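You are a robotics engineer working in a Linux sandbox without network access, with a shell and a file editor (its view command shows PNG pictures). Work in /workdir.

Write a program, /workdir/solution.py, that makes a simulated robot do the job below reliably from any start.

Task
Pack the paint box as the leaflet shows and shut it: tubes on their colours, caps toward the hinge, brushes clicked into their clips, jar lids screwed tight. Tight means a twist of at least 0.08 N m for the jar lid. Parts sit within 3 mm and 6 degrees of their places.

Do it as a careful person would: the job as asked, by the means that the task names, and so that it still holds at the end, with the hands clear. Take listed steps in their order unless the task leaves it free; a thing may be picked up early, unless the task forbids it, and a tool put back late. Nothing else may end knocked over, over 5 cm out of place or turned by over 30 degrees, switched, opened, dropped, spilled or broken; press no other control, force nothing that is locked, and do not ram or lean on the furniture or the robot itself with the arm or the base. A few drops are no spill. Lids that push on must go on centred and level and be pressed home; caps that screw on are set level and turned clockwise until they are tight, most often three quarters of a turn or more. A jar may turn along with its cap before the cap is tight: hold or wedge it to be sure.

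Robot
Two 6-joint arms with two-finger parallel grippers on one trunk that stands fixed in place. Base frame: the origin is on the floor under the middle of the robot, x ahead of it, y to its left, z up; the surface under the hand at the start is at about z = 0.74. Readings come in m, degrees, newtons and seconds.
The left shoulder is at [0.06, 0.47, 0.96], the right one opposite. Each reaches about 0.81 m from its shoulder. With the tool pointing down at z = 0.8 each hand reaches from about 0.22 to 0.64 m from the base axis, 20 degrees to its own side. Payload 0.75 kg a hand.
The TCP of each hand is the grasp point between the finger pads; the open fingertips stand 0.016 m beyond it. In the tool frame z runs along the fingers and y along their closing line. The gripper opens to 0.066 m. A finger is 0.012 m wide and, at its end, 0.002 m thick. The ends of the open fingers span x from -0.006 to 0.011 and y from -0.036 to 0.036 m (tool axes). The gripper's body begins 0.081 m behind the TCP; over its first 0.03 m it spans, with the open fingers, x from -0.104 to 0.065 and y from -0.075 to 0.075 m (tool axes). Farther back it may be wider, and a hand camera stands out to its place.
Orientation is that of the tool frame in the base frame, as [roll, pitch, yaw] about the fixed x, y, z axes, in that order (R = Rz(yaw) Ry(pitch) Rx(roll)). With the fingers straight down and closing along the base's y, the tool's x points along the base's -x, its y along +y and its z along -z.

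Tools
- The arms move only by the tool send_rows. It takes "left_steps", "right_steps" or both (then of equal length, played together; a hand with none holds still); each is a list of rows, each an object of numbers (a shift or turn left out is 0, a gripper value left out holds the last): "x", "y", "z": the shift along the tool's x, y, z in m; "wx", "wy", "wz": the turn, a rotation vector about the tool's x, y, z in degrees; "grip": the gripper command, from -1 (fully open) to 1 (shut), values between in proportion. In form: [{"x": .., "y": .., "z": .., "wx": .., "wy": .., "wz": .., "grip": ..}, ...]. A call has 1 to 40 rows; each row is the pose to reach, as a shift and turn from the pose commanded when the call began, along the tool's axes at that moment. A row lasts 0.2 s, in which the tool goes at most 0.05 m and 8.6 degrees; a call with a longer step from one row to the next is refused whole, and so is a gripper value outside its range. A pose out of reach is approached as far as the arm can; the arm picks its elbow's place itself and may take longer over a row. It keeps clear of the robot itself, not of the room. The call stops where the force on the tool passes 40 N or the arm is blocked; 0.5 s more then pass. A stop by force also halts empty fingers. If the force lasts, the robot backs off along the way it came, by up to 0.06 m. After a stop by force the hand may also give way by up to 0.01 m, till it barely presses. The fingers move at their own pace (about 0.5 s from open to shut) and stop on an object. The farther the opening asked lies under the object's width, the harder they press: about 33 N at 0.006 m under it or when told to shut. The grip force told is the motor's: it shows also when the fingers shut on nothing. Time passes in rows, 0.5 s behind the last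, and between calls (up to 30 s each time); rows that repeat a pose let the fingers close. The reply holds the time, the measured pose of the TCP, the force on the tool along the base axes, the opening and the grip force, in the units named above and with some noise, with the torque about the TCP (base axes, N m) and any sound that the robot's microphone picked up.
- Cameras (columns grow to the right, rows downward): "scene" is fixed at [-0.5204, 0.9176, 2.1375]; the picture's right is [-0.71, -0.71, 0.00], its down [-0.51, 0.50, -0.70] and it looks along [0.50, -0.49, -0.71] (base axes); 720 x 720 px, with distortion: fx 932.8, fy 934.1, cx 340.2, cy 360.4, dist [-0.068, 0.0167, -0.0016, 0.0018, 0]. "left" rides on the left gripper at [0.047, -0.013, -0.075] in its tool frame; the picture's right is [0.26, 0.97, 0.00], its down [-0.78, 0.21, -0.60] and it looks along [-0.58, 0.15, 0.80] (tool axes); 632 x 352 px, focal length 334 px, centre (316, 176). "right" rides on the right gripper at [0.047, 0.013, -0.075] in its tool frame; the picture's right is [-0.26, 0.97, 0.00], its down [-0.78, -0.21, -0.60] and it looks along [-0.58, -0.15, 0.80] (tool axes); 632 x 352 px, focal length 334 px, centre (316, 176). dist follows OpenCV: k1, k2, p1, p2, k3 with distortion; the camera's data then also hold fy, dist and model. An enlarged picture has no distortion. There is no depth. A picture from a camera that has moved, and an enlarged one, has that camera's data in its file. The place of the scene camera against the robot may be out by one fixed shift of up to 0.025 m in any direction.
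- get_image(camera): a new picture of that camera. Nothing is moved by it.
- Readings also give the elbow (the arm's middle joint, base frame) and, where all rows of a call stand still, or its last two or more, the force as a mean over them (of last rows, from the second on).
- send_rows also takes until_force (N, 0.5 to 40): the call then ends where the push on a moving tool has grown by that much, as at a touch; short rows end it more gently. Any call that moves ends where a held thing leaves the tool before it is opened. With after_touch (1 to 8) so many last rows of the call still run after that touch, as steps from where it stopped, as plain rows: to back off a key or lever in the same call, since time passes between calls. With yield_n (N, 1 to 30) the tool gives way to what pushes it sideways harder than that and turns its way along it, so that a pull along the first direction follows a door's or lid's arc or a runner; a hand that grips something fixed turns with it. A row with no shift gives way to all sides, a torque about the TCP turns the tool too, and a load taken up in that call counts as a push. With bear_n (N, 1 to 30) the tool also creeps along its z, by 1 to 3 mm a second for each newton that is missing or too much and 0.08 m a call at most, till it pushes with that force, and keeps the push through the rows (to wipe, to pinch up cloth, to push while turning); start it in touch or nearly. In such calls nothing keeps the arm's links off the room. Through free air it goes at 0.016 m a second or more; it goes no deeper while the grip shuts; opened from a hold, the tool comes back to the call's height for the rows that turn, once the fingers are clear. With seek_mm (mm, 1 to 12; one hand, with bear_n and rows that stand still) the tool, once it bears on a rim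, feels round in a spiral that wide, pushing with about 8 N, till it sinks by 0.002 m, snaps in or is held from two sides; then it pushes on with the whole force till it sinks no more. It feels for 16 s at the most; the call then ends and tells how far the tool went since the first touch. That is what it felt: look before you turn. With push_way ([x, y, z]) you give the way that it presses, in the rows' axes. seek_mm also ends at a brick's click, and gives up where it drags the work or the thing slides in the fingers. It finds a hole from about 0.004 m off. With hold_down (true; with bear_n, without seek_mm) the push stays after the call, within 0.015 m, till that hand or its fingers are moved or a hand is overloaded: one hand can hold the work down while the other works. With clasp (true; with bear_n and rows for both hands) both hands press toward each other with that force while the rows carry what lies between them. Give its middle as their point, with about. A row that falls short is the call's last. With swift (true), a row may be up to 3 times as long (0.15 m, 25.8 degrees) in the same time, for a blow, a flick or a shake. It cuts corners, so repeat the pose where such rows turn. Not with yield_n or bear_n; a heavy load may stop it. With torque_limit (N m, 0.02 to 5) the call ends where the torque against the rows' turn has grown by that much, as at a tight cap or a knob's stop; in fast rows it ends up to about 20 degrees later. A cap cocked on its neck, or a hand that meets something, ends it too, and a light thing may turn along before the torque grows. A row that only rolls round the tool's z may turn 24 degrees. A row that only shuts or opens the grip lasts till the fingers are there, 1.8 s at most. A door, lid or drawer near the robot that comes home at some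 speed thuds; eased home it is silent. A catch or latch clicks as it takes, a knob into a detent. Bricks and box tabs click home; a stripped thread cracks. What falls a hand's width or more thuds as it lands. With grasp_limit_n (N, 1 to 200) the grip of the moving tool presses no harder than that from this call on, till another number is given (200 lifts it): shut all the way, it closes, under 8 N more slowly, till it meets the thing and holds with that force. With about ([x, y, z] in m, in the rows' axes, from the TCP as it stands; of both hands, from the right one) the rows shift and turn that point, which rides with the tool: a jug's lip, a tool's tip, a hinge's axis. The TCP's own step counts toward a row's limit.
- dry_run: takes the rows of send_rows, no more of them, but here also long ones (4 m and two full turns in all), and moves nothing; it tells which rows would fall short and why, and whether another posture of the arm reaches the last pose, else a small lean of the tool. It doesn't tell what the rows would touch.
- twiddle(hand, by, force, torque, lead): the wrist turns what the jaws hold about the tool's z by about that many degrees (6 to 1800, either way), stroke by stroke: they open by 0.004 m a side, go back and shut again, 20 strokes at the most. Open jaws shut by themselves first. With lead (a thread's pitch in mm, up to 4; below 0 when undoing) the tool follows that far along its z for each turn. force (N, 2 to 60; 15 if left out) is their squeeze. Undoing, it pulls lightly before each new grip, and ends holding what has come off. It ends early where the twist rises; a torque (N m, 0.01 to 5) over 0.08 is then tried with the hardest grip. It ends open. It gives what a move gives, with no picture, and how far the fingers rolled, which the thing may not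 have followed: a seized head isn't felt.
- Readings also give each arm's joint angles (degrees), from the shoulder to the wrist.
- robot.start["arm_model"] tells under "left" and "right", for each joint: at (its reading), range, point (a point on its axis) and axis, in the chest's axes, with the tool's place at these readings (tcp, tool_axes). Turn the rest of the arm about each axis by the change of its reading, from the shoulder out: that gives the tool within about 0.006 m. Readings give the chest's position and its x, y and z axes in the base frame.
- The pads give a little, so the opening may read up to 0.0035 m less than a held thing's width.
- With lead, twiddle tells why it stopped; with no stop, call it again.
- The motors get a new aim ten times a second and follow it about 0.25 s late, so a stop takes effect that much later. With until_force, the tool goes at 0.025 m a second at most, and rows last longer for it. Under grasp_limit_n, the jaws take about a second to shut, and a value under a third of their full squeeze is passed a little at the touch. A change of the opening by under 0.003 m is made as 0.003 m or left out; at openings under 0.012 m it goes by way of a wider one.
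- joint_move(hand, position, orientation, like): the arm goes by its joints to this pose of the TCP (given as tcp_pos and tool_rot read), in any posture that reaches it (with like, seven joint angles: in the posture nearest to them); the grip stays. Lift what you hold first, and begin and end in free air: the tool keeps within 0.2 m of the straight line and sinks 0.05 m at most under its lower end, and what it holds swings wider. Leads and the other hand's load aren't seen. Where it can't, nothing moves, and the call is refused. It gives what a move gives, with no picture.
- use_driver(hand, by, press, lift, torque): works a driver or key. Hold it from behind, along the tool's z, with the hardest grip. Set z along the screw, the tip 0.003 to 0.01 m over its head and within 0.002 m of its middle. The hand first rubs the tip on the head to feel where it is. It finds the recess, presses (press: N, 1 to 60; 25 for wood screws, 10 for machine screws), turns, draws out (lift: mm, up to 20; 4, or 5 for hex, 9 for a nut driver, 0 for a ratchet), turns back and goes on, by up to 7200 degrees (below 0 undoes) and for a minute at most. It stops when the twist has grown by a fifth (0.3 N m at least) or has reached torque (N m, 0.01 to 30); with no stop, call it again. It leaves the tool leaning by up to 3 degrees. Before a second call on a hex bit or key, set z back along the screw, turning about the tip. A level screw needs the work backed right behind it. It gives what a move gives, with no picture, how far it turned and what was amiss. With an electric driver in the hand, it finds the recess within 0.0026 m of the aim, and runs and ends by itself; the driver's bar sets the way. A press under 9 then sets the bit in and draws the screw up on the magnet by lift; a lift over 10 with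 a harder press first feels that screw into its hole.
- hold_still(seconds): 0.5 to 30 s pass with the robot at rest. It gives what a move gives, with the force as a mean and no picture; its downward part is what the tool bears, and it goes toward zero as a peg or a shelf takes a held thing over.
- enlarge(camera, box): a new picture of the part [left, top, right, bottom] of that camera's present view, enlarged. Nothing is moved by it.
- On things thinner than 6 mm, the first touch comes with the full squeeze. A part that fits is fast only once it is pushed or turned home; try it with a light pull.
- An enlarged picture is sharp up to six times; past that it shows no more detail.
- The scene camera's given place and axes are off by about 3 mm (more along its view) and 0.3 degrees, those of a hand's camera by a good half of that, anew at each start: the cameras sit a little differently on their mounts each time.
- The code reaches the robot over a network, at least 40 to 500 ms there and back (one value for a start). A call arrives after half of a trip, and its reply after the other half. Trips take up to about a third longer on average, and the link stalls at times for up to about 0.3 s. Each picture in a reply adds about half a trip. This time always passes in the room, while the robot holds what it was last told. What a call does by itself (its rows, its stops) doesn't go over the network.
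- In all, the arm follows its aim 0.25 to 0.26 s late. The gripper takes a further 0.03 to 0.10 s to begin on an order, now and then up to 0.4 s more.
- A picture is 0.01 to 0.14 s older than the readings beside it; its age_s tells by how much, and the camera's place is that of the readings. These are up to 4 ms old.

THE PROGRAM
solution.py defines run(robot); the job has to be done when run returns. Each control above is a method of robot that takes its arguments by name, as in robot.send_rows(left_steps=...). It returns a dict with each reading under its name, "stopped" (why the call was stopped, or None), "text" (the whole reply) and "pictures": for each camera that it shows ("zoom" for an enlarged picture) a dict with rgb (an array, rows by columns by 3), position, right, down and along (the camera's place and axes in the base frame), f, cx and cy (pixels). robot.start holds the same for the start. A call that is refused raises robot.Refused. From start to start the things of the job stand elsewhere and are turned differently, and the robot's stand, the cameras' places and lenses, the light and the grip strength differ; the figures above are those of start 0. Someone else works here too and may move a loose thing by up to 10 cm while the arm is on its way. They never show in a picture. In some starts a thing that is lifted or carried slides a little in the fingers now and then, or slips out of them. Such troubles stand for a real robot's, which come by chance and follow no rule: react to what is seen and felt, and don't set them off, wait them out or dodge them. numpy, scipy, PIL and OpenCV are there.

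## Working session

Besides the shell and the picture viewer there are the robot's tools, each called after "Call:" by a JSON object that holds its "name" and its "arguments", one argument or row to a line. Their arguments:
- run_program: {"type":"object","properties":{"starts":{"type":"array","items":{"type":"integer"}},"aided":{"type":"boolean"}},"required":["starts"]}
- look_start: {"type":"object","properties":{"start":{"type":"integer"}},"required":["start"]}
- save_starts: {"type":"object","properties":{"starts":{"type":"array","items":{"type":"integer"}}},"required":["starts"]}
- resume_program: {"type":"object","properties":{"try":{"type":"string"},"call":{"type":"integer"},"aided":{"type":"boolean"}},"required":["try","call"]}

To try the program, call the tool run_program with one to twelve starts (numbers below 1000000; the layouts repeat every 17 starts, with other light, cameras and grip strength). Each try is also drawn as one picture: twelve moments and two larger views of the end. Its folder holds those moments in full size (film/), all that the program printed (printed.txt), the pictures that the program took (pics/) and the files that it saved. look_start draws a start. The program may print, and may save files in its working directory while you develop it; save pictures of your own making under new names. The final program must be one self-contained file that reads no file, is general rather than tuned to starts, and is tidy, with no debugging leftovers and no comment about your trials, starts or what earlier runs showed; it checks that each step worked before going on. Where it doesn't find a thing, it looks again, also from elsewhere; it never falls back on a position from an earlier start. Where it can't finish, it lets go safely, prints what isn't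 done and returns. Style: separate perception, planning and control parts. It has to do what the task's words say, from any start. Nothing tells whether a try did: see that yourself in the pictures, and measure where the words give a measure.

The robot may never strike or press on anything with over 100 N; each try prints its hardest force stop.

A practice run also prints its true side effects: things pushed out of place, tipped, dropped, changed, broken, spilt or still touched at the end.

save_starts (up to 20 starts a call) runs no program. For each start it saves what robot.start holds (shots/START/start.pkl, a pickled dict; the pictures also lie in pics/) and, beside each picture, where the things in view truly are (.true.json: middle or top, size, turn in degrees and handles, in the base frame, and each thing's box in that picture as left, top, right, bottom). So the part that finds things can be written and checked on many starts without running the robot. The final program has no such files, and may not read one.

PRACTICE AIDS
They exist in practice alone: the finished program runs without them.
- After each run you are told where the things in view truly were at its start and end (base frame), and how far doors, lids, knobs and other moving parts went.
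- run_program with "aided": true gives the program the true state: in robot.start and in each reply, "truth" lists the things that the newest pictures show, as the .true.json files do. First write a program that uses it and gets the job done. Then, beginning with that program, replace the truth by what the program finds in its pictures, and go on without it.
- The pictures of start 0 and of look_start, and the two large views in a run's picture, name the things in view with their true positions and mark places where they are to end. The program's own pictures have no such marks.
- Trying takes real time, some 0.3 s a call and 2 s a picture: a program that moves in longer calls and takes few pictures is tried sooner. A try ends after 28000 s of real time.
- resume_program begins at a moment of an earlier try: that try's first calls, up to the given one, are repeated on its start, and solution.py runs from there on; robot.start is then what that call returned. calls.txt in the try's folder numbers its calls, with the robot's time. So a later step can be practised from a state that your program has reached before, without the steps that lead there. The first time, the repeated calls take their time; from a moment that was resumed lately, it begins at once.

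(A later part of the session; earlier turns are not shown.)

```bash
cd /workdir && cat src/30_world.py
```

```text
class Calibration:
    """How the arms truly lie against their readings, learnt from pictures of the box, and the box's place.

    For each arm the state holds joint offsets, a shift of its base and an offset of its tool.
    """
    ARM = {"left": slice(0, 15), "right": slice(15, 30)}
    BOX = slice(30, 33)

    def __init__(self):
        self.state = np.zeros(33)
        self.spread = np.diag(np.square(([1.5] * 6 + [1, 1, 2] + [0.7] * 3 + [0.25] * 3) * 2 + [30, 30, 5]))
        self.mount = dict(MOUNT)

    @property
    def box(self):
        x, y, yaw = self.state[self.BOX]
        return level_pose(x, y, TABLE, yaw)

    def tool(self, side, joints, state=None):
        """The true pose of the tool at these read joints."""
        errors = (self.state if state is None else state)[self.ARM[side]]
        return shifted(tool_at(side, joints + errors[:6]), errors[6:9]) @ motion(errors[9:])

    def joints(self, side, tool):
        """The read joints at which the tool truly has this pose."""
        errors = self.state[self.ARM[side]]
        joints = joints_at(side, shifted(tool @ inverse(motion(errors[9:])), -errors[6:9]))
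        return joints - errors[:6]

    def put_box(self, frame, shift, angle):
        self.state[self.BOX] = *frame[:2, 3], yaw_of(frame)
        self.spread[self.BOX] = self.spread[:, self.BOX] = 0
        self.loosen_box(shift, angle)

    def loosen_box(self, shift, angle):
        self.spread[self.BOX, self.BOX] += np.diag(np.square([shift, shift, angle]))

    def rates(self, side, joints):
        """The box's pose in the tool frame, and how it changes with the state."""
        def seen(state):
            x, y, yaw = state[self.BOX]
            return inverse(self.tool(side, joints, state)) @ level_pose(x, y, TABLE, yaw)
        now, rates = seen(self.state), np.zeros((6, 33))
        for k in np.r_[self.ARM[side], self.BOX]:
            rates[:, k] = six_of(inverse(now) @ seen(self.state + 0.01 * np.eye(33)[k])) / 0.01
        return now, rates

    def noise(self, side, rates):
        at_tool = rates[:, self.ARM[side]][:, 9:]
        return at_tool @ spread_of([0.35] * 3 + [0.1] * 3) @ at_tool.T

    def box_spread(self, side, joints):
        """The covariance, in the box's axes, of where that hand will see the box."""
        _, rates = self.rates(side, joints)
        return rates @ self.spread @ rates.T + self.noise(side, rates)

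    def learn(self, side, joints, fit):
        """Takes in a sight of the box, unless it is at odds with what is known."""
        seen, before = inverse(self.tool(side, joints)) @ fit.pose, self.state
        for _ in range(3):
            expected, rates = self.rates(side, joints)
            surprise = six_of(inverse(expected) @ seen) + rates @ (self.state - before)
            weight = np.linalg.inv(rates @ self.spread @ rates.T + self.noise(side, rates) + 2 * fit.spread)
            gain = self.spread @ rates.T @ weight
            self.state = before + gain @ surprise
        if surprise @ weight @ surprise > 30:
            self.state = before
            return False
        self.spread = self.spread - gain @ rates @ self.spread
        self.spread = (self.spread + self.spread.T) / 2
        return True


class World:
    """What is known of the table and the things on it."""

    def __init__(self):
        self.calibration = Calibration()
        self.box, self.rest = new_thing("box"), new_thing("rest")
        self.cover = COVER_OPEN
        self.tubes = [new_thing("tube", colour) for colour in TUBE_COLOURS]
        self.brushes = [new_thing("brush", colour) for colour in BRUSH_RADIUS]
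        self.tin = new_thing("tin")
        self.jars = [new_thing("jar"), new_thing("jar")]
        self.lids = [new_thing("lid"), new_thing("lid")]
        self.parts = self.tubes + self.brushes + [self.tin] + self.jars + self.lids
        for tube, x in zip(self.tubes, SLOT_X):
            tube.seat = pose((x, -50.8, 17.5))
        for brush, y in zip(self.brushes, CLIP_Y):
            brush.seat = pose((-27, y, 21 + BRUSH_RADIUS[brush.colour]))
        for part, (x, y, _) in zip(self.jars + [self.tin], POCKETS):
            part.seat = pose((x, y, FLOOR + part.height))
        for lid, (x, y, _) in zip(self.lids, POCKETS):
            lid.seat = pose((x, y, LID_TIGHT + THREAD_LENGTH))
        self.clear = np.zeros(CELLS.shape[:2], bool)
        self.clutter = ~self.clear
        self.edge, self.sightings = 215.0, np.zeros((2, len(CELLS)))
        self.unseen = self.on_table(CELLS).astype(float)

    def on_table(self, points, margin=0.0):
        """Whether points lie over the part of the table that the arms can work on, or within a margin of it."""
        x, y = points[..., 0], points[..., 1]
        return (x > self.edge - margin) & (x < max(730.0, self.edge + 440) + margin) & (np.abs(y) < 620 + margin)

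    def note_table(self, shown, bare):
        """The table's near edge is the nearest row of cells in which a good share has shown its colour."""
        self.sightings += np.array([shown, bare])[..., np.abs(CELLS[0, :, 1]) < 600].sum(2)
        rows = ndimage.binary_opening(self.sightings[1] > 0.25 * self.sightings[0] + 10, np.ones(6))
        if rows.any():
            self.edge = CELLS[rows.argmax(), 0, 0]
        if self.sightings[0, max(rows.argmax() - 5, 0)] > 60:
            self.unseen[CELLS[..., 0] < self.edge + 10] = 0
        self.mark_clear(bare | (footprint_distance(OPEN_BOX, self.box.pose, CELLS) < 50))

    def put_box(self, frame):
        self.box.pose = frame
        for part in self.parts:
            if part.in_box is not None:
                part.pose = frame @ part.in_box

    def put(self, thing, frame, doubt=math.inf):
        """Notes a thing's pose (None: it is lost). What lies in the box moves with it from then on."""
        thing.last = thing.last if thing.pose is None else thing.pose
        thing.pose, thing.doubt, thing.in_box = frame, doubt, None
        thing.packed &= frame is not None
        if frame is not None and (np.abs(apply(inverse(self.box.pose), frame[:3, 3])[:2]) < BOX_HALF).all():
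            thing.in_box = inverse(self.box.pose) @ frame
        elif doubt < 15:
            near = footprint_distance(thing.shape, frame, CELLS) < 24
            self.unseen[near] = 0
            self.mark_clear(near)

    def put_in_hand(self, thing, frame):
        thing.pose, thing.doubt, thing.in_box, thing.packed, thing.strokes = frame, math.inf, None, False, 0

    def mark_clear(self, cells):
        """Clutter is what has never been seen to be bare table or to lie by a known thing."""
        self.clear |= cells
        self.clutter = ndimage.binary_opening(~self.clear & (CELLS[..., 0] > self.edge + 20), np.ones((7, 7)))

    def put_rest(self):
        """The rest lies under the brushes, with the middle one over its middle."""
        frames = np.array([brush.pose for brush in self.brushes if brush.doubt < 15])
        if len(frames) == 3 and all(norm(frames[:, :3, 3] - frames[:, :3, 3].mean(0)) < 45):
            self.put(self.rest, level_pose(*frames[:, :2, 3].mean(0), TABLE, yaw_of(frames.sum(0))), 5)

    def places_beside(self, thing, level):
        """For a brush, the free notches of the rest beside another brush that lies on it."""
        lying = [brush.pose for brush in self.brushes if brush.pose is not None and brush.in_box is None]
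        if thing.kind != "brush" or not lying:
            return []
        places = [levelled(lying[0] @ pose(Y * 33.3 * notch), level) for notch in (1, -1, 2, -2)]
        return [place for place in places if all(gap(place, other)[0] > 20 for other in lying)]

    def level_of(self, thing, frame):
        """The height of a thing's middle by what it lies on at that place; None if it is astray in the box."""
        place = apply(inverse(self.box.pose), frame[:3, 3])
        if (np.abs(place[:2]) < BOX_HALF).all():
            seated = norm((place - thing.seat[:3, 3])[:2]) < 7
            lowest = thing.seat[2, 3] - THREAD_LENGTH * (thing.kind == "lid")
            return TABLE + np.clip(place[2], lowest, thing.seat[2, 3]) if seated else None
        on_rest = self.rest.pose is None or footprint_distance(REST, self.rest.pose, frame[:2, 3]) < 0
        return TABLE + thing.height + REST_HEIGHT * (thing.kind == "brush" and on_rest)

    def with_box_at(self, frame):
        """A copy of the world in which the box stands elsewhere, and nothing lies there before it."""
        other = copy.copy(self)
        other.box, other.rest, *other.parts = map(copy.copy, [self.box, self.rest] + self.parts)
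        other.put_box(frame)
        for part in other.known(other.rest):
            if part.in_box is None and footprint_distance(BOX, frame, part.pose[:2, 3]) < 25:
                part.pose = None
        return other

    def known(self, *skipped):
        return [thing for thing in [self.rest] + self.parts if thing.pose is not None and thing not in skipped]

    def twins_of(self, thing):
        return [other for other in self.known(thing) if (other.kind, other.colour) == (thing.kind, thing.colour)]

    def cousins_of(self, thing):
        """The parts that differ from a thing only by their colour."""
        return [other for other in self.parts if other.kind == thing.kind and other.colour != thing.colour]

    def bodies(self, *skipped):
        """The shape and pose of all that is known."""
        bodies = [(thing.shape, thing.pose) for thing in self.known(*skipped)]
        if self.box.pose is not None:
            bodies.append((COVER, self.box.pose @ cover_at(self.cover)))
            if self.box not in skipped:
                bodies.append((BOX, self.box.pose))
        return bodies


def in_seat(thing):
    """Whether a thing has been seen in its seat: with room to spare at first, within bounds after many placings."""
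    if thing.in_box is None or thing.doubt > 8:
        return False
    off = inverse(thing.seat) @ thing.in_box
    x, y, z = off[:3, 3]
    if thing.kind == "lid":
        return math.hypot(x, y) < 3 and z < 5
    if thing.kind == "tube":
        y = np.clip(y, *TUBE_PLAY)
    distance, angle, tilt = (2.6, 4.5, 6) if thing.placings < 4 else (3.2, 6, 45)
    return math.hypot(x, y) < distance and z < 3 and abs(wrap(yaw_of(off), thing.period)) < angle and tilt_of(off) < tilt


def in_slot(thing):
    """Whether a thing is a tube that lies in its own slot, be it rolled to one side or tipped on to its flat end."""
    if thing.kind != "tube" or thing.in_box is None:
        return False
    off = inverse(thing.seat) @ thing.in_box
    return norm(off[:3, 3]) < 7 and abs(yaw_of(off)) < 10


def is_cocked(thing):
    """Whether a thing is a lid that has slid to one side on its jar's neck, where it lies tilted."""
    if thing.kind != "lid" or thing.in_box is None:
        return False
    return 3 <= norm((thing.in_box - thing.seat)[:2, 3]) < 9 and thing.in_box[2, 3] > RIM


def over_jar(world, lid):
    """A lid's pose if it were level on its jar, which has a little play in its pocket."""
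    off = np.clip(lid.in_box[:2, 3] - lid.seat[:2, 3], -0.6, 0.6)
    return world.box.pose @ level_pose(*(lid.seat[:2, 3] + off), lid.in_box[2, 3], yaw_of(lid.in_box))


class Eyes:
    """Takes pictures and keeps the world up to date from them."""

    def __init__(self, link, world):
        self.link, self.world, self.calibration = link, world, world.calibration
        self.masks, self.scene_shift = {}, np.zeros(3)
        self.sighting, self.hands_saw_box = None, False

    def robot_balls(self, side):
        joints = self.link.joints(side)
        elbow = arm_frames(side, joints)[0]
        upper = np.r_[np.linspace(SHOULDER[side], elbow, 8), np.linspace(SHOULDER[side] - 200 * Z, SHOULDER[side], 5)]
        return np.r_[arm_balls(side, joints, hand_balls(self.link.opening(side))), np.c_[upper, np.full(13, 50.0)]]

    def calibrate_mount(self, side):
        picture = self.link.picture(side)
        mount, agreement = fit_mount(picture, side, self.link.opening(side))
        self.calibration.mount[side] = mount if agreement > 0.5 else MOUNT[side]
        self.masks[side] = View(picture, self.calibration.mount[side])
        self.masks[side].hide_fingers(np.eye(4), WIDE)
        return agreement > 0.8

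    def hand_view(self, side):
        tool = self.calibration.tool(side, self.link.joints(side))
        view = View(self.link.picture(side), tool @ self.calibration.mount[side])
        view.side, view.tool = side, tool
        view.hide_fingers(tool, self.link.opening(side))
        view.hide_balls(self.robot_balls(SIDES[side == "left"]))
        view.balance(self.world)
        return view

    def scene_view(self, middle, radius):
        """An enlarged picture, from the fixed camera, of the table round a place."""
        whole = self.link.start["pictures"]["scene"]
        overview = View(whole, camera_of(whole))
        ring = np.array([(radius * math.cos(a), radius * math.sin(a), z) for a in np.arange(8) * np.pi / 4 for z in (0, 150)])
        pixels = overview.project(ring + (*middle[:2], TABLE))
        size = min(np.ptp(pixels, axis=0).max(), overview.size.min())
        corner = np.clip((pixels.min(0) + pixels.max(0) - size) / 2, 0, overview.size - size)
        picture = self.link.enlarged("scene", np.r_[corner, corner + size])
        view = View(picture, shifted(camera_of(picture), self.scene_shift))
        for side in SIDES:
            view.hide_balls(self.robot_balls(side))
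        view.balance(self.world)
        return view

    def spot_box(self, guess):
        """The box's pose as the fixed camera has it, sought ever farther from the guess; None if it isn't seen."""
        world = self.world
        shape = OPEN_BOX if world.cover else SHUT_BOX
        searches = [(level_pose(470, 0, TABLE, 0), 430, (270, 270, 180))]
        if guess is not None:
            searches[:0] = [(guess, 300, (0, 0, 0)), (guess, 300, (125, 125, 40))]
        view = None
        for frame, radius, reach in searches:
            if view is None or radius > 300:
                view = self.scene_view(frame[:3, 3], radius)
            if any(reach):
                model = dataclasses.replace(world.box, shape=shape)
                _, frame = match_colours(view, model, frame, reach, finer=1.5)
                _, frame = match_colours(view, model, frame, (19, 19, 13), finer=0.5)
            contents = [(part.shape, frame @ part.in_box) for part in world.parts if part.in_box is not None]
            fit = fit_edges(view, shape, frame, spread_of((15, 15, 1, 0.4, 0.4, 5)), contents, (12, 12, 5))
            stands = not any(reach) and is_near(frame, fit.pose, 4, 1.3)
            if fit.support > (0.55 if stands else 0.7) and fit.count > 60:
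                return levelled(fit.pose, TABLE)
        return None

    def find_box(self, guess=None):
        """Checks the box's place with the fixed camera, and tells whether it has been moved.

        While the box stays put, that camera's pose is shifted till it has the box where the hands have it.
        """
        world = self.world
        frame = self.spot_box(world.box.pose if guess is None else guess)
        if frame is None:
            raise Trouble("the box is not to be seen")
        moved = not any(known is not None and is_near(known, frame, 4, 1.3) for known in (self.sighting, world.box.pose))
        if moved:
            self.calibration.put_box(frame, *((3, 0.7) if self.scene_shift.any() else (18, 1.5)))
            world.put_box(self.calibration.box)
            world.mark_clear(footprint_distance(OPEN_BOX, frame, CELLS) < 20)
            self.sighting = frame
        elif self.hands_saw_box:
            shift = world.box.pose[:3, 3] - frame[:3, 3]
            self.scene_shift, self.sighting = self.scene_shift + shift, shifted(frame, shift)
        self.hands_saw_box = False
        return moved

    def see_cover(self):
        """Notes whether the box's lid is open or down."""
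        world = self.world
        view = self.scene_view(world.box.pose[:3, 3], 300)

        def support(angle):
            frame = world.box.pose @ cover_at(angle)
            return fit_edges(view, COVER, frame, spread_of((3, 3, 3, 1, 1, 1)), [(BOX, world.box.pose)]).support
        world.cover = max((COVER_OPEN, 0.0), key=support)

    def see_box(self, view):
        """Whether the box is found in a hand's view; then view.box is its pose as this view has it."""
        world, calibration, joints = self.world, self.calibration, self.link.joints(view.side)
        spread, guess = calibration.box_spread(view.side, joints), calibration.box
        reach = 3 * np.sqrt(np.diag(spread))[[0, 1, 5]]
        if max(reach[:2]) > 12 or reach[2] > 5:
            others = [(part.shape, part.pose) for part in world.known() if part.in_box is None]
            _, guess = match_colours(view, world.box, guess, reach, others)
            _, guess = match_colours(view, world.box, guess, (12.1, 12.1, 8.1), others, 1 / 3)
        fit = fit_edges(view, BOX, guess, 3 * spread + spread_of((1.5, 1.5, 0.5, 0.15, 0.15, 0.4)),
                        world.bodies(world.box), np.clip(reach, (2.5, 2.5, 1), (9, 9, 4)))
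        if fit.support < 0.66 or fit.count < 50:
            return False
        if not calibration.learn(view.side, joints, fit):
            calibration.loosen_box(10, 3)
            if not calibration.learn(view.side, joints, fit):
                return False
        world.put_box(calibration.box)
        self.hands_saw_box = True
        tool = calibration.tool(view.side, joints)
        view.box = tool @ inverse(view.tool) @ fit.pose
        view.tool, view.camera = tool, tool @ calibration.mount[view.side]
        return True

    def rate(self, view, thing, guess, spread, slack):
        """How well edges and colours agree on the thing near the guess (0 if they don't), and its pose."""
        others = self.world.bodies(thing)
        fit = fit_edges(view, thing.shape, guess, spread, others, slack)
        score, share = colour_score(view, thing, fit.pose, others)
        good = (fit.count >= 14 and share > 0.3 and fit.support > 0.6 and score > 0.25
                and all(gap(twin.pose, fit.pose)[0] > 20 for twin in self.world.twins_of(thing))
                and all(colour_score(view, other, fit.pose, others)[0] < score for other in self.world.cousins_of(thing)))
        return (fit.support + score + 0.25 * min(share - 0.8, 0)) * good, fit.pose

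    def confirm(self, view, thing, guess, spread, slack, least=1.15):
        """The thing's pose near the guess, or None. It may lie the other way round, and a tube may have rolled."""
        rating, frame = self.rate(view, thing, guess, spread, slack)
        if thing.period == 360 and 0 < rating < 1.6:
            other_rating, other = self.rate(view, thing, frame @ HALF_TURN, spread, slack)
            if other_rating > rating + 0.15 * (thing.in_box is not None):
                rating, frame = other_rating, other
        if thing.kind == "tube" and norm(guess[:3, 3] - view.eye) < (260 if rating else 320):
            rating, frame = self.best_roll(view, thing, frame if rating else guess, spread, slack)
        return frame if rating > least else None

    def best_roll(self, view, tube, frame, spread, slack):
        """Rates a tube on each of the sides that it can rest on, and picks one by its outline and its label."""
        fits = [self.rate(view, tube, rolled(levelled(frame), roll), spread, slack) for roll in RESTING_ROLLS]
        rating, tipped = self.rate(view, tube, levelled(frame) @ TIPPED, spread, slack)
        fits.append((max(rating - 0.12, 0), tipped))
        label = label_roll(view, max(fits, key=first_of)[1])
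        likely, weight = (roll_of(frame), 0.1) if label is None else (np.clip(label, -30, 30), 0.3)
        return max(fits, key=lambda fit: fit[0] - weight * ((roll_of(fit[1]) - likely) / 30) ** 2 - 9 * (fit[0] == 0))

    def share_shown(self, view, thing, frame):
        return colour_score(view, thing, frame, self.world.bodies(thing))[1]

    def doubt_in(self, view, thing, frame):
        """How far off a pose found in this view may be; a thing that is partly hidden may be misread."""
        far = norm(frame[:3, 3] - view.eye)
        hidden = max(0.0, 0.85 - self.share_shown(view, thing, frame))
        return (12.0 if view.side is None else 1.0 + far / 80) + hidden * (far > 220) * 90

    def see(self, view, thing):
        """Whether the thing is found at or near its known pose, which is then brought up to date."""
        guess, level = thing.pose, self.world.level_of(thing, thing.pose)
        turns = 8 if thing.period > 1 else 0.1
        if level is None:
            spread = spread_of((8, 8, 2, 3, 3, turns))
        else:
            rise = 1.5 if thing.kind == "lid" and thing.in_box is not None else 0.1
            roll = min(RESTING_ROLLS, key=lambda roll: abs(roll - roll_of(guess))) * (thing.kind == "tube")
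            guess, spread = rolled(levelled(guess, level), roll), spread_of((8, 8, rise, 0.2, 0.2, turns))
        slack = (5, 5, 5 * (thing.period > 1))
        frame = self.confirm(view, thing, guess, spread, slack) if thing.doubt < 8 else None
        if frame is None:
            reach = 14 + 1.5 * min(thing.doubt, 30)
            _, guess = match_colours(view, thing, guess, (reach, reach, 16), self.world.bodies(thing))
            frame = self.confirm(view, thing, guess, spread, slack)
        if frame is not None:
            self.world.put(thing, frame, self.doubt_in(view, thing, frame))
        return frame is not None

    def seek(self, view, thing):
        """Whether the thing is found anywhere on the table in this view."""
        world = self.world
        covered = OPEN_BOX if thing.kind == "brush" else BOX
        cells = world.on_table(CELLS, 30) & (footprint_distance(covered, world.box.pose, CELLS) > 0)
        rivals = [other for other in world.known(thing) if "brush" not in (other.kind, thing.kind)]
        for other in rivals:
            cells &= footprint_distance(other.shape, other.pose, CELLS) > 0
        if view.side is not None:
            cells &= norm(at_level(CELLS, TABLE) - view.eye) < 620
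        spread = spread_of((8, 8, 0.5, 0.3, 0.3, 8 if thing.period > 1 else 0.1))
        level = TABLE + thing.height + REST_HEIGHT * (thing.kind == "brush")
        likely = [guess for score, guess in search(view, thing, cells, level, world.bodies(thing)) if score > 0.33]
        for guess in world.places_beside(thing, level) + likely:
            guess = pose(view.on_level(view.project(guess[None, :3, 3]), world.level_of(thing, guess) or level)[0],
                         guess[:3, :3])
            frame = self.confirm(view, thing, guess, spread, (4, 4, 5 * (thing.period > 1)), 1.3)
            if frame is None or footprint_distance(covered, world.box.pose, frame[:2, 3]) < 0:
                continue
            if all(footprint_distance(other.shape, other.pose, frame[:2, 3]) > 4 for other in rivals):
                world.put(thing, frame, self.doubt_in(view, thing, frame))
                return True
        return False

    def seek_in_box(self, view, thing):
        """Whether the thing is found in its seat, or astray in or on the box."""
        world, spread = self.world, spread_of((8, 8, 6, 10, 10, 8 if thing.period > 1 else 0.1))
        slack, others = (4, 4, 5 * (thing.period > 1)), self.world.bodies(thing)
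        guesses = [(1.0, world.box.pose @ thing.seat)]
        cells = footprint_distance(BOX_HULL, world.box.pose, CELLS) < 10
        for rise in (12, 30):
            guesses += search(view, thing, cells, TABLE + rise + thing.height, others, 3, "floor")
        ratings = [self.rate(view, thing, guess, spread, slack) for score, guess in guesses if score > 0.33]
        rating, frame = max(ratings, key=first_of)
        if rating < 1.5:
            return False
        world.put(thing, frame, 12)
        return True

    def see_bare_table(self, view):
        """Notes where the table is bare; gives the cells that the view shows and those of them that are bare."""
        points, box = at_level(CELLS, TABLE), self.world.box.pose
        rows, columns = view.index(view.project(points))
        shown = (view.free[rows, columns] > 0) & (norm(points - view.eye) < (750 if view.side else math.inf))
        hiding = [(BOX_HULL, box), (COVER_HULL, box @ cover_at(self.world.cover))]
        shown[shown] = cast_into(view.eye, unit(points[shown] - view.eye), hiding)[3] < 0
        bare = shown & (view.likeness()[COLOUR["table"], rows, columns] > 0.4)
        self.world.note_table(shown, bare)
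        return shown, bare

    def take_stock(self, view):
        """Looks for everything in a view from high up. Small patches amid bare table stay worth another look."""
        world = self.world
        if view.side is not None:
            self.see_box(view)
        shown, bare = self.see_bare_table(view)
        for thing in world.parts:
            if thing.pose is None:
                self.seek(view, thing)
            elif thing.in_box is None and thing.doubt > 12 and self.doubt_in(view, thing, thing.pose) < thing.doubt:
                if not self.see(view, thing):
                    world.put(thing, None)
                    self.seek(view, thing)
        if world.rest.pose is None:
            world.put_rest()
        inner = ndimage.binary_erosion(shown, iterations=4)
        world.unseen[inner] *= np.where(ndimage.binary_closing(bare, iterations=10), 0.6, 0.04)[inner]
        world.unseen[ndimage.binary_erosion(bare, iterations=2)] = 0

    def finds_seated(self, view, part):
        """Whether a part is seen where it belongs; if not, its known pose stays as it was."""
        before = copy.copy(part)
        if part.in_box is not None and self.share_shown(view, part, part.pose) > 0.5 and self.see(view, part) and in_seat(part):
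            return True
        part.pose, part.in_box, part.doubt = before.pose, before.in_box, before.doubt
        return False

    def is_down(self, view, lid):
        """Whether a lid is seen at the lower end of its jar's thread."""
        guess = view.box @ shifted(lid.seat, -Z * THREAD_LENGTH / 2)
        fit = fit_edges(view, lid.shape, guess, spread_of((0.4, 0.4, 4, 0.2, 0.2, 0.1)), self.world.bodies(lid))
        return fit.support > 0.6 and apply(inverse(view.box), fit.pose[:3, 3])[2] < LID_TIGHT + 1.5

    def see_held(self, view, thing, held):
        """The pose of a held thing in the tool frame, starting from the one expected; None if it doesn't show."""
        guess, others = view.tool @ held, self.world.bodies(thing)
        axes, slack = held[:3, :3].T, np.abs(held[:3, :3].T @ (7, 0, 0)) * (1, 1, 0)
        if thing.period == 1:
            slack = (4, 4, 0)
        deep = 0.4 if thing.kind == "brush" else 1.5
        cases = (((1.5, 0.5, 0.4, 0.2, 0.2, 0.7), None, 0), ((5, 0.5, deep, 0.2, 0.6, 0.7), slack, 0.015),
                 ((5, 0.7, 2, 0.5, 5, 2), slack, 0.1))
        fits = [fit_edges(view, thing.shape, guess, spread_of(sigmas, axes), others, shifts) for sigmas, shifts, _ in cases]
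        fit = fits[np.argmax([fit.support - handicap for fit, (_, _, handicap) in zip(fits, cases)])]
        return inverse(view.tool) @ fit.pose if fit.support > 0.55 and fit.count >= 12 else None


def camera_of(picture):
    axes = Rotation.from_matrix(np.c_[picture["right"], picture["down"], picture["along"]]).as_matrix()
    return pose(1000 * np.array(picture["position"]), axes)
```

```bash
cd /workdir && cat src/45_ways.py
```

```text
@dataclass
class Manner:
    """How a kind of part is held: where, how deep and how hard, the play of the open fingers on taking it
    and on letting go, how high over its seat it is lined up, and the turns of the hand that will do."""
    point: tuple
    depth: float
    force: float
    play: float
    parting: float
    entry: float
    yaws: tuple
    pitches: tuple
    rolls: tuple = (0,)


def both_ways(*angles):
    return (0,) + tuple(s * angle for angle in angles for s in (1, -1))


MANNERS = {
    "tube": Manner((0, 8, 0), 1.6, 8, 17, 6, 14, (90, 270), both_ways(12, 24, 35, 46), both_ways(8, 16, 22, 29)),
    "brush": Manner((0, 0, 0), 2.5, 200, 17, 8, 11, (0, 180), both_ways(15, 25, 34, 42), both_ways(8, 14, 20)),
    "tin": Manner((0, 0, 9.5), 3.0, 20, 16, 5, 14.5, (0, 90, 180, 270), both_ways(8, 16, 25, 35)),
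    "jar": Manner((0, 0, 0), 3.0, 20, 18, 6, 14.5, (0, 90, 180, 270), both_ways(8, 16, 25, 35)),
    "lid": Manner((0, 0, 0), 1.5, 15, 18, 10, 5, tuple(range(0, 360, 30)), both_ways(12, 24, 35))}
HOVER, BACK, LIFT = 44.0, 70.0, 55.0


@dataclass(eq=False)
class Grasp:
    """The tool's pose in a thing's frame, the width between the pads, the opening to come with, and a cost."""
    tool: np.ndarray
    width: float
    opening: float
    cost: float


@dataclass
class Way:
    """Which hand takes a thing how, and where it goes: to a pose in the box's frame, or to one on the table."""
    thing: Thing
    side: str
    grasp: Grasp
    goal: np.ndarray


def tool_on(point, depth, yaw, pitch=0, roll=0):
    """The tool with its fingertips so deep beyond a point."""
    return pose(point, turn(Z * yaw) @ turn(X * roll) @ turn(Y * pitch) @ DOWN) @ pose(Z * depth - PAD)


def backed(tool, distance):
    return tool @ pose(-Z * distance)


def grasps_of(thing):
    """The ways to hold a thing. Those on a tube that has rolled are set as if it hadn't, and a cocked lid is
    pinched along the axis that it has tipped about."""
    manner, grasps = MANNERS[thing.kind], []
    if is_cocked(thing):
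        x, y, _ = (inverse(thing.in_box) @ thing.seat)[:3, 3]
        manner = dataclasses.replace(manner, yaws=math.degrees(math.atan2(y, x)) + np.array([0, 180]), pitches=(0,))
    upright = rolled(np.eye(4), -roll_of(thing.pose) if thing.kind == "tube" and thing.pose is not None else 0)
    for yaw in manner.yaws:
        across = turn(Z * yaw)[:, 1]
        width = 2 * float(99 - thing.shape.cast(manner.point + 99 * across, -across[None])[0][0])
        for pitch, roll in itertools.product(manner.pitches, manner.rolls):
            cost = (pitch / 20) ** 2 + (roll / 14) ** 2 + 2.0 * (thing.kind == "brush" and yaw == 180)
            depth = max(min(manner.depth, 1.0), manner.depth - abs(roll) / 30 - abs(pitch) / 25)
            tool = upright @ tool_on(manner.point, depth, yaw, pitch, roll)
            grasps.append(Grasp(tool, width, min(WIDE, width + manner.play - abs(roll) / 4), cost))
            grasps.append(Grasp(tool, width, width + 6, cost + 9))
    return grasps


def strain(side, tools, hand, solids, graze=0.8):
    """What speaks against the arm's going through these poses; infinite if it can't."""
    joints = []
    for tool in tools:
        joints.append(joints_at(side, tool))
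        if joint_room(joints[-1]) < 0.5 or np.abs(joints[-1] - joints[max(len(joints) - 2, 0)]).max() > 70:
            return math.inf
    room = min(solids.clearance(arm_balls(side, each, hand), 3.0) for each in joints)
    return math.inf if room < -graze else 2.0 * (3 - room) + 0.6 * max(0.0, 10 - min(map(joint_room, joints)))


def taking_strain(side, thing, frame, grasp, solids):
    tool = frame @ grasp.tool
    near_robot = max(0.0, 275 - frame[0, 3]) * (tool[0, 2] + 0.6) / 4
    tools = (backed(tool, BACK), tool, shifted(tool, Z * LIFT))
    return near_robot + strain(side, tools, hand_balls(grasp.opening), solids, 2.0 if thing.in_box is None else 0.8)


def putting_strain(side, thing, frame, grasp, solids):
    tool = frame @ grasp.tool
    hand = hand_balls(grasp.width + MANNERS[thing.kind].parting / 3)
    return strain(side, (shifted(tool, Z * HOVER), tool, backed(tool, LIFT)), hand, solids)


def drop_height(thing, tool, width):
    """How high over its seat a tube is let go, so that no fingertip is caught between the dividers."""
    if thing.kind != "tube":
        return 0.0
    tips = apply(tool, grid(FINGER_LINES[2, :, 0], (-width / 2 - 2, width / 2 + 2), PAD[2:]))
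    return max(0.3, TABLE + DIVIDER_TOP - 1.5 - tips[:, 2].min())


def cheapest_first(options, further_cost):
    """Goes through (cost, option) pairs by total cost; the further cost is worked out only when it is needed."""
    waiting = []
    for index, (cost, option) in enumerate(sorted(options, key=first_of) + [(math.inf, None)]):
        while waiting and waiting[0][0] <= cost:
            yield heapq.heappop(waiting)[2]
        if option is not None and (total := cost + further_cost(option)) < math.inf:
            heapq.heappush(waiting, (total, index, option))


def seats_of(thing):
    """The poses in the box that will do for a thing, each with a cost. A brush is round, so it may be rolled."""
    if thing.kind == "brush":
        return [(abs(roll) / 1.5, thing.seat @ pose(rotation=turn(X * roll))) for roll in both_ways(10, 20, 30)]
    return [(0, thing.seat @ level_pose(0, 0, 0, yaw)) for yaw in np.arange(0, 360, max(thing.period, 45))]


def ways_to_seat(world, thing, from_here=True):
    """The ways to put a thing into its seat, the best first; from here: those that can take it where it lies."""
    solids = solids_of(world, thing, detailed=True)

    @functools.cache
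    def taking(side, grasp):
        return taking_strain(side, thing, thing.pose, grasp, solids) if from_here else 0.0

    def further_cost(way):
        goal = world.box.pose @ way.goal
        drop = drop_height(thing, goal @ way.grasp.tool, way.grasp.width)
        if drop > 5.6 or taking(way.side, way.grasp) == math.inf:
            return math.inf
        putting = putting_strain(way.side, thing, shifted(goal, Z * drop), way.grasp, solids)
        return taking(way.side, way.grasp) + putting + drop ** 2 / 3

    choices = itertools.product(SIDES, grasps_of(thing), seats_of(thing))
    return cheapest_first([(grasp.cost + cost, Way(thing, side, grasp, seat)) for side, grasp, (cost, seat) in choices],
                          further_cost)


def takings(world, thing):
    """The hands and grasps that can take a thing where it lies, the best first."""
    solids = solids_of(world, thing, detailed=True)
    return cheapest_first([(grasp.cost, (side, grasp)) for side in SIDES for grasp in grasps_of(thing)],
                          lambda option: taking_strain(option[0], thing, thing.pose, option[1], solids))


def free_poses(world, thing, sides, box_poses):
    """Poses on bare table, clear of the box at all these poses, those within easy reach of the hands first."""
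    room = ndimage.distance_transform_edt(world.on_table(CELLS) & ~world.clutter) * CELL
    for shape, frame in [(other.shape, other.pose) for other in world.known(thing)] + [(OPEN_BOX, b) for b in box_poses]:
        room = np.minimum(room, footprint_distance(shape, frame, CELLS))
    places = grid(np.arange(290, 680, 20), np.arange(-600, 601, 20), np.arange(0, 360, 30))
    probes = grid(*(np.linspace(-half, half, 2 + int(half / 12)) for half in thing.shape.half[:2])) @ (1, 1j)
    probes = (places[:, :2] @ (1, 1j))[:, None] + np.exp(1j * np.radians(places[:, 2:])) * probes
    cells = (np.array([probes.real, probes.imag]) - CELLS[0, 0, :, None, None]) / CELL
    room = ndimage.map_coordinates(room, cells, order=1).min(1)
    cost = 0.15 * norm(places[:, :2] - world.box.pose[:2, 3]) + 4 * np.maximum(45 - room, 0)
    cost += sum(np.abs(norm(places[:, :2] - SHOULDER[side][:2]) - 400) ** 2 / 120 for side in sides)
    best = [k for k in np.argsort(cost) if room[k] > 22]
    return [level_pose(x, y, TABLE + thing.height, yaw) for x, y, yaw in places[best[:120] + best[120:1500:7]]]


def ways_aside(world, thing, box_poses, holds=None):
    """Ways to a free spot from where the thing can go to its seat once the box is at the last of these poses."""
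    later = world.with_box_at(box_poses[-1])
    twin = later.parts[world.parts.index(thing)]
    solids, solids_later = solids_of(world, thing, detailed=True), solids_of(later, twin, detailed=True)
    onward = list(itertools.islice(ways_to_seat(later, twin, from_here=False), 16))
    roll = roll_of(thing.pose) if thing.kind == "tube" else 0

    @functools.cache
    def goals(side):
        spots = free_poses(world, thing, (side, onward[0].side if onward else side), box_poses)
        return spots + [rolled(spot, math.copysign(30, roll)) for spot in spots if abs(roll) > 15]

    @functools.cache
    def leads_on(side, index):
        return not onward or any(taking_strain(way.side, thing, goals(side)[index], way.grasp, solids_later) < 6
                                 for way in onward)

    for side, grasp in itertools.islice(holds or takings(world, thing), 16):
        costs = ((putting_strain(side, thing, goal, grasp, solids), index) for index, goal in enumerate(goals(side)))
        index = next((index for cost, index in costs if cost < 7.5 and leads_on(side, index)), None)
        if index is not None:
            yield Way(thing, side, grasp, goals(side)[index])


def cut_off(world, box):
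    """The loose parts that can be taken now but not with the box at that pose."""
    later = world.with_box_at(box)
    return [part for part, twin in zip(world.parts, later.parts) if twin.pose is not None and twin.in_box is None
            and not any(takings(later, twin)) and not is_behind_cover(world, part) and any(takings(world, part))]


# The box is worked on where both hands reach all over it, with its hinge away from the robot.
HANDY_Y, HANDY_YAW = (-20.0, 0.0, 20.0, 40.0, 60.0, 80.0, 100.0, 120.0), -90.0
SWEPT = Shape([block((-148, 148), (-132, 138), (0, 1), "wood")])


def handy_x(world):
    return max(355.0, world.edge + 100) + np.array([0.0, 15.0])


def jar_reach(box):
    """How far the right arm has to reach for the farther jar."""
    return max(norm(apply(box, (x, y, 0))[:2] - SHOULDER["right"][:2]) for x, y, _ in POCKETS[:2])


def footing(world, box):
    """How far the box's nearest foot stands from the table's edge, on which it would catch."""
    return apply(box, grid((-113, 113), (-76, 76), (0,)))[:, 0].min() - world.edge


def is_handy(world):
    (near, far), box = handy_x(world), world.box.pose
    return (near - 14 < box[0, 3] < far + 12 and HANDY_Y[0] - 10 < box[1, 3] < HANDY_Y[-1] + 10
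            and abs(wrap(yaw_of(box) - HANDY_YAW)) < 6 and jar_reach(box) < 580)


def box_path(corners):
    """Poses of the box, a small step apart, through (x, y, yaw) corners."""
    path = [corners[0]]
    for start, end in itertools.pairwise(np.array(corners)):
        count = math.ceil(max(norm((end - start)[:2]) / 35, abs(end[2] - start[2]) / 18))
        path += list(np.linspace(start, end, count + 1)[1:])
    return [level_pose(x, y, TABLE, yaw) for x, y, yaw in path]


def box_corners(world):
    """The corners of paths that bring the box to hand: straight, or with a turn on the spot on the way."""
    start = (*world.box.pose[:2, 3], yaw_of(world.box.pose))
    short = wrap(HANDY_YAW - start[2])
    pivots = [start[:2]] + list(itertools.product(handy_x(world)[0] + np.arange(35, 180, 35), range(-60, 190, 40)))
    for x, y, angle in itertools.product(handy_x(world), HANDY_Y, {short, short - math.copysign(360, short)}):
        end = (x, y, start[2] + angle)
        if jar_reach(level_pose(*end[:2], TABLE, HANDY_YAW)) <= 565 and abs(angle) < 230:
            yield from [[start, end]] * (abs(angle) < 100)
            yield from ([start, (*pivot, start[2]), (*pivot, end[2]), end] for pivot in pivots)


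def is_behind_cover(world, part):
    x, y, _ = apply(inverse(world.box.pose), part.pose[:3, 3])
    return abs(x) < 200 and 0 < y < 320


@dataclass
class BoxPath:
    """Poses of the box, how many of them it can go through now, and the parts to be moved out of their way first."""
    cost: float
    poses: list
    usable: int
    in_way: list


def box_paths(world):
    """Paths that bring the box to hand and touch nothing but loose parts, the best first.
    A part behind the open lid is hard to take, so it is better left till the box has been turned."""
    def spots(thing, *counts):
        return apply(thing.pose, thing.shape.half * grid(*(np.linspace(-1, 1, n) for n in counts), (0,)))[:, :2]

    lying = [thing for thing in world.known() if thing.in_box is None]
    loose = [thing for thing in lying if thing.kind not in ("rest", "brush")]
    fixed = np.concatenate([spots(thing, 7, 7) for thing in lying if thing not in loose] + [np.full((1, 2), 1e4)])
    tall = np.r_[CELLS[world.clutter & ~ndimage.binary_erosion(world.clutter)][::3],
                 grid((165,), np.arange(-400, 400, 20))]
    probes = np.array([spots(part, 2, 3) for part in loose]).reshape(-1, 6, 2)
    hidden = np.array([is_behind_cover(world, part) for part in loose], bool)
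    known, paths = {}, []

    def room(frame):
        key = frame.round(3).tobytes()
        if key not in known:
            least = min(footprint_distance(SWEPT, frame, fixed).min(), footprint_distance(OPEN_BOX, frame, tall).min())
            known[key] = np.r_[min(least, footing(world, frame)), footprint_distance(SWEPT, frame, probes).min(1)]
        return known[key]

    for poses in map(box_path, box_corners(world)):
        rooms = np.array([room(frame) for frame in poses])
        if (rooms[:, 0] < np.minimum(20, rooms[0, 0] - 3 + 4 * np.arange(len(poses)))).any():
            continue
        touched = rooms[:, 1:] < np.minimum(rooms[0, 1:] - 2, 18)
        turned = np.array([abs(wrap(yaw_of(frame) - HANDY_YAW)) < 40 for frame in poses])
        later = hidden & ~touched[~turned].any(0) & ~turned[0]
        usable = np.r_[touched[:, later].any(1), True].argmax()
        in_way = touched[:usable].any(0)
        cost = len(poses) + 3 * touched.any(0).sum() + 25 * (in_way & hidden).sum()
        cost += abs(poses[-1][1, 3] - 35) / 15 + np.maximum(45 - rooms[1:, 0], 0).mean() / 2
        paths.append(BoxPath(cost, poses, usable, list(itertools.compress(loose, in_way))))
    return sorted(paths, key=lambda path: path.cost)


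def box_grasps():
    """Holds on the box: across the two dividers of a slot, or on a wall."""
    spots = [((x, y, 14), 3.5, 90, 36, abs(x - 7) / 50 + abs(y + 16) / 50) for x in SLOT_X[1:6] for y in (-16, -65)]
    spots += [((x, y, 29), 5, 90, 8, 5) for x, y in ((-144, 0), (-144, -70), (-144, 60), (144, -20), (144, -75), (144, 50))]
    spots += [((x, -106.5, 29), 3, 0, 8, 5) for x in (-90, 0, 90)]
    return [Grasp(tool_on(point, depth, yaw + flip, pitch), width, width + 15, cost + (pitch / 20) ** 2)
            for point, depth, yaw, width, cost in spots for flip in (0, 180) for pitch in both_ways(15, 30, 42)]


def plan_drag(world):
    """How to move the box next: a way whose goal is the part of a path that its hold is good for,
    the whole path, and the parts that lie on it."""
    solids, verdicts = {}, {}

    def holds_on(side, grasp, before, frame):
        """The hand leads the box in a turn, as the pads give way."""
        place = frame.round(2).tobytes()
        key = (side, id(grasp), before.round(2).tobytes(), place)
        if place not in solids:
            solids[place] = solids_of(world.with_box_at(frame), detailed=True)
        if key not in verdicts:
            lead = np.clip(2 * wrap(yaw_of(frame) - yaw_of(before)), -28, 28)
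            tool, tips = frame @ grasp.tool, apply(frame @ grasp.tool, PAD)
            tools = (before @ grasp.tool, tool, level_pose(*tips, lead) @ pose(-tips) @ tool)
            verdicts[key] = keeps_up(side, tools, solids[place])
        return verdicts[key]

    now, holds, caught = solids_of(world, detailed=True), [], footing(world, world.box.pose) < 0
    for side, grasp in itertools.product(SIDES, box_grasps()):
        tool = world.box.pose @ grasp.tool
        cost = grasp.cost + strain(side, (backed(tool, BACK), tool), hand_balls(grasp.opening), now) / 3
        if cost < math.inf and keeps_up(side, (tool, tool), now) and apply(tool, PAD)[0] > 275:
            holds.append((cost + caught * tool[0, 3] / 10, side, grasp))
    least, best, paths = math.inf, None, box_paths(world)
    for path, (more, side, grasp) in itertools.product(paths[:8] + paths[8:200:8], sorted(holds, key=first_of)):
        count, cost = 1, path.cost + more
        while cost < least and count < path.usable and holds_on(side, grasp, *path.poses[count - 1:count + 1]):
            count += 1
        cost += 5 * (count < len(path.poses)) + 0.6 * (len(path.poses) - count)
        if count >= min(3, len(path.poses)) and cost < least:
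            least, best = cost, (Way(world.box, side, grasp, path.poses[1:count]), path)
    if best is None:
        raise Trouble("there is no way to bring the box to hand")
    way, path = best
    return way, path.poses, path.in_way or cut_off(world, path.poses[-1])


def keeps_up(side, tools, solids):
    """Whether the arm can go on through these poses with room to spare above the fingers."""
    joints = np.array([joints_at(side, tool) for tool in tools])
    if min(map(joint_room, joints[1:])) < 3 or np.abs(np.diff(joints, axis=0)).max() > 60 or tools[-1][0, 3] < 275:
        return False
    upper = hand_balls(WIDE)[hand_balls(WIDE)[:, 2] < -45]
    return all(solids.clearance(arm_balls(side, each, upper), 15.0) >= 15 for each in joints[1:])


FIRST_SPIN, LAST_SPIN = -158.0, 154.0


def plan_screwing(world, lid):
    """The hand and the grasp, with the wrist wound back, that turn a lid on its jar by the wrist alone."""
    solids, frame, options = solids_of(world, lid, detailed=True), over_jar(world, lid), []
    for side in SIDES:
        spin = joints_at(side, frame @ tool_on((0, 0, 0), 0, 0))[5]
        grasps = [Grasp(tool_on((0, 0, 0), 0.5, spin - goal) @ pose(2 * X), 34, 48, 0)
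                  for goal in np.linspace(FIRST_SPIN, LAST_SPIN, 9)]
        tools = [backed(frame @ grasps[0].tool, BACK)] + [frame @ grasp.tool for grasp in grasps]
        cost = strain(side, tools, hand_balls(40), solids) + norm(frame[:3, 3] - SHOULDER[side]) / 30
        options.append((cost, side, grasps[0]))
    cost, side, grasp = min(options, key=first_of)
    if cost == math.inf:
        raise Trouble("no hand can turn the lid there")
    return side, grasp


# As the lid comes down one finger bears its side edge. Each step has the lid's angle, how far that
# fingertip reaches past the edge, the opening, and the gap between the edge and that finger.
SHUTTING = ((105, -45, 62, 18), (105, -15, 62, 18), (105, 17, 62, 18), (105, 17, 38, 7), (97, 16, 38, 0),
            (86, 16, 38, 0), (75, 16, 40, 0), (64, 16, 46, 0), (50, 16, 56, 0), (35, 16, 60, 0), (20, 16, 62, 0),
            (11, 15, 62, 0), (6.5, 12, 62, 0), (3.4, 9, 62, 0), (2, 6, 62, 0), (1.1, 3.5, 62, 0),
            (0.6, 1, 62, 0), (0.4, -2, 62, 0), (0.4, -7, 62, 0), (0.8, -45, 62, 0))


def shutting_tools(box, edge, radius, slant, flip):
    """The tool's poses for the steps that ease the lid down by its left (-1) or right (1) edge."""
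    tools, along = [], box[:3, :3] @ turn(Y * edge * slant) @ -Z
    for angle, reach, opening, play in SHUTTING:
        cover = box @ cover_at(angle)
        up = unit(np.cross(along, cover[:3, 1])) * -edge
        up *= np.sign(up @ cover[:3, 2])
        tips = apply(cover, (edge * BOX_HALF[0], HINGE[1] - radius, RIM)) + up * (opening / 2 - play) + along * reach
        tools.append(pose(tips, np.c_[np.cross(flip * up, along), flip * up, along]) @ pose(-PAD))
    return tools


def plan_touch(world, point, yaws, joints, *skipped):
    """The hand, now at these joints, and its pose in the box's frame, with shut fingers on a point from above."""
    def further_cost(option):
        side, tool = option[0], world.box.pose @ option[1]
        cost = strain(side, (backed(tool, BACK), backed(tool, 6)), hand_balls(0), solids)
        cost += max(0.0, 290 - tool[0, 3]) * (tool[0, 2] + 0.6) / 4 + norm(tool[:3, 3] - SHOULDER[side]) / 40
        return cost + joint_cost(joints[side], joints_at(side, tool)) / 30

    solids, tilts = solids_of(world, *skipped, detailed=True), both_ways(8, 16, 24)
    options = [((pitch / 12) ** 2 + (roll / 12) ** 2, (side, tool_on(point, 0, yaw, pitch, roll)))
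               for side, yaw, pitch, roll in itertools.product(SIDES, yaws, tilts, tilts)]
    for option in cheapest_first(options, further_cost):
        return option
    raise Trouble("no hand can press there")


def plan_shutting(world):
    """The hand and the choices for shutting_tools that suit the arm best."""
    bare, options = world.with_box_at(world.box.pose), []
    upper = hand_balls(WIDE)[hand_balls(WIDE)[:, 2] < -20]
    solids = {}
    for bare.cover, *_ in SHUTTING:
        solids[bare.cover] = solids_of(bare, detailed=True)
    for side, *choice in itertools.product(SIDES, (-1, 1), (195, 175, 150), (45, 38, 52), (1, -1)):
        joints = np.array([joints_at(side, tool) for tool in shutting_tools(world.box.pose, *choice)])
        range_left = min(map(joint_room, joints))
        if range_left > 0 and np.abs(np.diff(joints, axis=0)).max() < 60:
            room = min(solids[step[0]].clearance(arm_balls(side, each, upper), 8.0) for step, each in zip(SHUTTING, joints))
            options.append((min(range_left, 10) + 2 * room + choice[1] / 10 - abs(choice[2] - 45) / 4, side, choice))
    if not options:
        raise Trouble("no hand can bring the lid down")
    return max(options, key=first_of)[1:]
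```

```bash
cd /workdir && cat dev/seg.sh; dev/seg.sh 039_start2 690 790 200 | head -150
```

```text
#!/bin/bash
# seg.sh RUNDIRPREFIX from to [width]
awk -F'[][]' -v a=$2 -v b=$3 '$2+0>=a && $2+0<=b' /workdir/runs/$1*/log.txt | sed 's/  */ /g' | cut -c1-${4:-170}
[691] settled [0.7 0.2 0.3] 0.3
[693] lowered True [0.2 0. 0.2]
[694] grip 39.3 -> 39.2
[697] boxfit right 0.87 322 [ 0.4 0.1 0.2 -0. 0. -0.1] err [-3.2 -3.3 0.2 -0.3]
[697] ok jar sup 0.79 n 124 col 0.63 sh 0.98 [336.4 -68.1 766. ] err [-4.6 -3.1 -0. -2. ]
[697] packed jar True (array([ 0.4, -0.7, -0. , -1.7]), 0) true [ 0.2 0.1 0. -0. ] tilt 0
[697] ===== pack jar 0 t=1441 real=1855
[697] take jar right [ 434.2 -363.6 758. ] tilt 0 [ 16. 28. 111. 0. 41. -15.]
[699] ok jar sup 0.99 n 119 col 0.85 sh 0.98 [ 434.8 -364.7 758. ] err [-7.2 -3.7 -0. -0.1]
[702] settled [ 0.4 -0.3 -0.9] 0.2
[703] ok jar sup 0.98 n 195 col 0.82 sh 1.00 [ 434.7 -365.1 758. ] err [-7.3 -4.1 -0. 0.4]
[704] settled [-0.1 -0.5 0. ] 0.2
[705] grip 0.0 -> 33.3
[708] boxfit None 0.96 461 [-0.1 1.4 -3.4 0. -0.6 0.1] err [-1.9 -3. -3.4 -0.1]
[709] boxfit right 0.94 263 [-0. -0.1 -0. -0. 0. -0.1] err [-3.4 -3.1 -0. -0.3]
[709] held 0.90 179 [ 0.4 -0.3 0.6 0. 0.1 -0.2] est [ 0.3 0.7 42.8 0.3] true [ 0. 1.2 43. -0. ] tilt 0
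[712] settled [-0.1 -0.8 -0.6] 0.3
[713] boxfit right 0.96 224 [ 0.2 0.2 -0.1 0. -0. -0. ] err [-3.1 -3.3 -0.1 -0.3]
[713] held 0.83 184 [-0.1 -0. 0.2 0.1 0. 0.1] est [ 0.6 -0.6 20.7 -0.3] true [-0. 0.2 21. -1. ] tilt 0
[716] settled [-0.4 1.7 3.6] 0.2
[717] lowered False [ 0.4 1. 10.7]
[719] boxfit right 0.97 215 [ 0. -0.5 -0.1 -0. 0. 0. ] err [-3.8 -3.2 -0.1 -0.3]
[719] held 0.89 180 [-0. 0. 0. 0.1 0.2 -0.1] est [ 1.2 1.4 20.9 -0.1] true [ 1.1 2.1 21. -1. ] tilt 0
[722] settled [-1.2 -0.2 -1.9] 0.2
[723] lowered False [-0.6 0.3 10.8]
[725] boxfit right 0.96 215 [-0.1 0.4 -0.1 -0. -0. -0. ] err [-3.3 -3.1 -0.1 -0.3]
[725] held 0.88 184 [-0.1 0. 0. 0.1 0.2 -0. ] est [ 0.6 0.9 21.8 0.3] true [ 0. 1.2 22. -0. ] tilt 0
[728] settled [-0.4 -0.1 -0.3] 0.3
[729] lowered False [ 0.1 0.5 10.6]
[731] boxfit right 0.94 219 [ 0.1 -0.2 -0.1 -0. 0. 0.1] err [-3.6 -3.2 -0.1 -0.2]
[731] held 0.85 184 [-0. -0. -0. 0. -0. 0.] est [ 0.2 -0.1 21.6 -0.2] true [-0. 0.2 22. -0. ] tilt 0
[734] settled [ 0.5 -0. 1.5] 0.1
[735] lowered False [ 0.9 0.6 10.8]
[737] boxfit right 0.95 219 [-0.1 0.3 -0. -0. -0. -0.1] err [-3.3 -3.1 -0. -0.3]
[737] held 0.91 184 [-0. 0. -0. 0.1 0. 0. ] est [-0.1 -0.2 21.9 -0. ] true [-0. 0.2 22. -0. ] tilt 0
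[740] settled [-0.4 -0.3 0.3] 0.2
[741] lowered False [ 2. 0.9 10.6]
[743] boxfit right 0.98 212 [ 0. 0.1 -0. -0. 0. -0. ] err [-3.2 -3.1 -0. -0.3]
[743] held 0.89 184 [-0. -0. -0. 0. 0. -0.] est [ 1.1 2.1 22.1 -0.3] true [ 1.2 3.1 22. -1. ] tilt 0
[746] settled [-0.2 -1.8 -0.1] 0.4
[747] lowered False [ 0.9 0.5 10.8]
[749] boxfit right 0.97 220 [-0.1 -0.2 0.2 -0. -0. 0.1] err [-3.4 -3. 0.2 -0.2]
[749] held 0.82 185 [-0. 0. 0. 0. -0. -0.] est [-0.6 -1.1 19.7 0.3] true [-1.1 -0.8 20. -0. ] tilt 1
[752] settled [-0.8 -0.2 0.2] 0.3
[753] lowered False [-0.2 0.3 10.5]
[755] boxfit right 0.96 219 [ 0.2 -0.3 -0.1 -0. -0. -0. ] err [-3.6 -3.2 -0.1 -0.3]
[755] held 0.88 184 [ 0. 0. -0. 0. 0. -0.] est [-0.1 -0.6 22. -0.1] true [-0. 0.2 22. -0. ] tilt 0
[758] settled [-0.7 0.1 0. ] 0.2
[759] lowered False [ 0.1 0.6 10.8]
[761] boxfit right 0.95 215 [ 0.1 0. -0.3 -0. -0. 0. ] err [-3.6 -3.3 -0.3 -0.2]
[761] held 0.82 185 [-0. -0. 0. 0. -0. 0.1] est [ 1.2 -0.1 19.7 -0.3] true [ 1. 0.1 20. -0. ] tilt 0
[764] settled [ 0.7 0.5 -0.2] 0.2
[765] lowered False [ 0.7 1.2 10.8]
[767] boxfit right 0.95 223 [-0.3 0.2 -0.1 -0. 0. -0.1] err [-3.3 -2.9 -0.1 -0.3]
[767] held 0.81 187 [-0.1 0. -0. 0.1 0. -0. ] est [ 0.3 -1.7 18.7 -0. ] true [-0.1 -0.8 19. -0. ] tilt 0
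[768] settled [-0.3 -0.2 -0.7] 0.2
[769] lowered False [ 0.2 0.6 10.8]
[771] boxfit right 0.96 224 [ 0.3 -0.2 -0.2 -0. 0. 0.1] err [-3.6 -3.3 -0.2 -0.2]
[771] held 0.87 186 [ 0.1 0. -0. 0. -0.1 -0.2] est [-0. -1. 22.3 0.2] true [-0.1 -0.8 23. -0. ] tilt 1
[774] settled [-1. -2.6 -2.9] 0.6
[775] lowered False [ 1.1 0.5 11. ]
[777] boxfit right 0.96 216 [ 0. 0.2 0. -0. -0. 0. ] err [-3.3 -3.2 0. -0.2]
[777] held 0.91 183 [ 0. 0. -0.1 0. 0. -0.1] est [-0.5 1.7 22.1 0.5] true [-0.9 2.2 23. -0. ] tilt 1
[780] settled [-0.6 -1.6 -0.5] 0.4
[781] lowered False [ 2. 3.4 10.8]
[782] PRINT Trying anew: the jar doesn't go in.
[782] recover , in attempt if step(*arguments, count): ~~~~^^^^^^^^^^^^^^^^^^^ File "solution.py", line 2735, in g r=f(s,*a,**k) File "solution.py", line 2460, in pack self.insert(self.arms[way.side],
[786] boxfit None 0.97 465 [-0.4 0.2 -3.5 -0. -0.5 0.2] err [-3.2 -2.8 -3.5 0. ]
[788] held 0.96 183 [ 0.1 0.1 -0.3 0. 0.1 0.5] est [300.5 28.4 35.8 28. ] true [299. 30.6 36. 28. ] tilt 0
```

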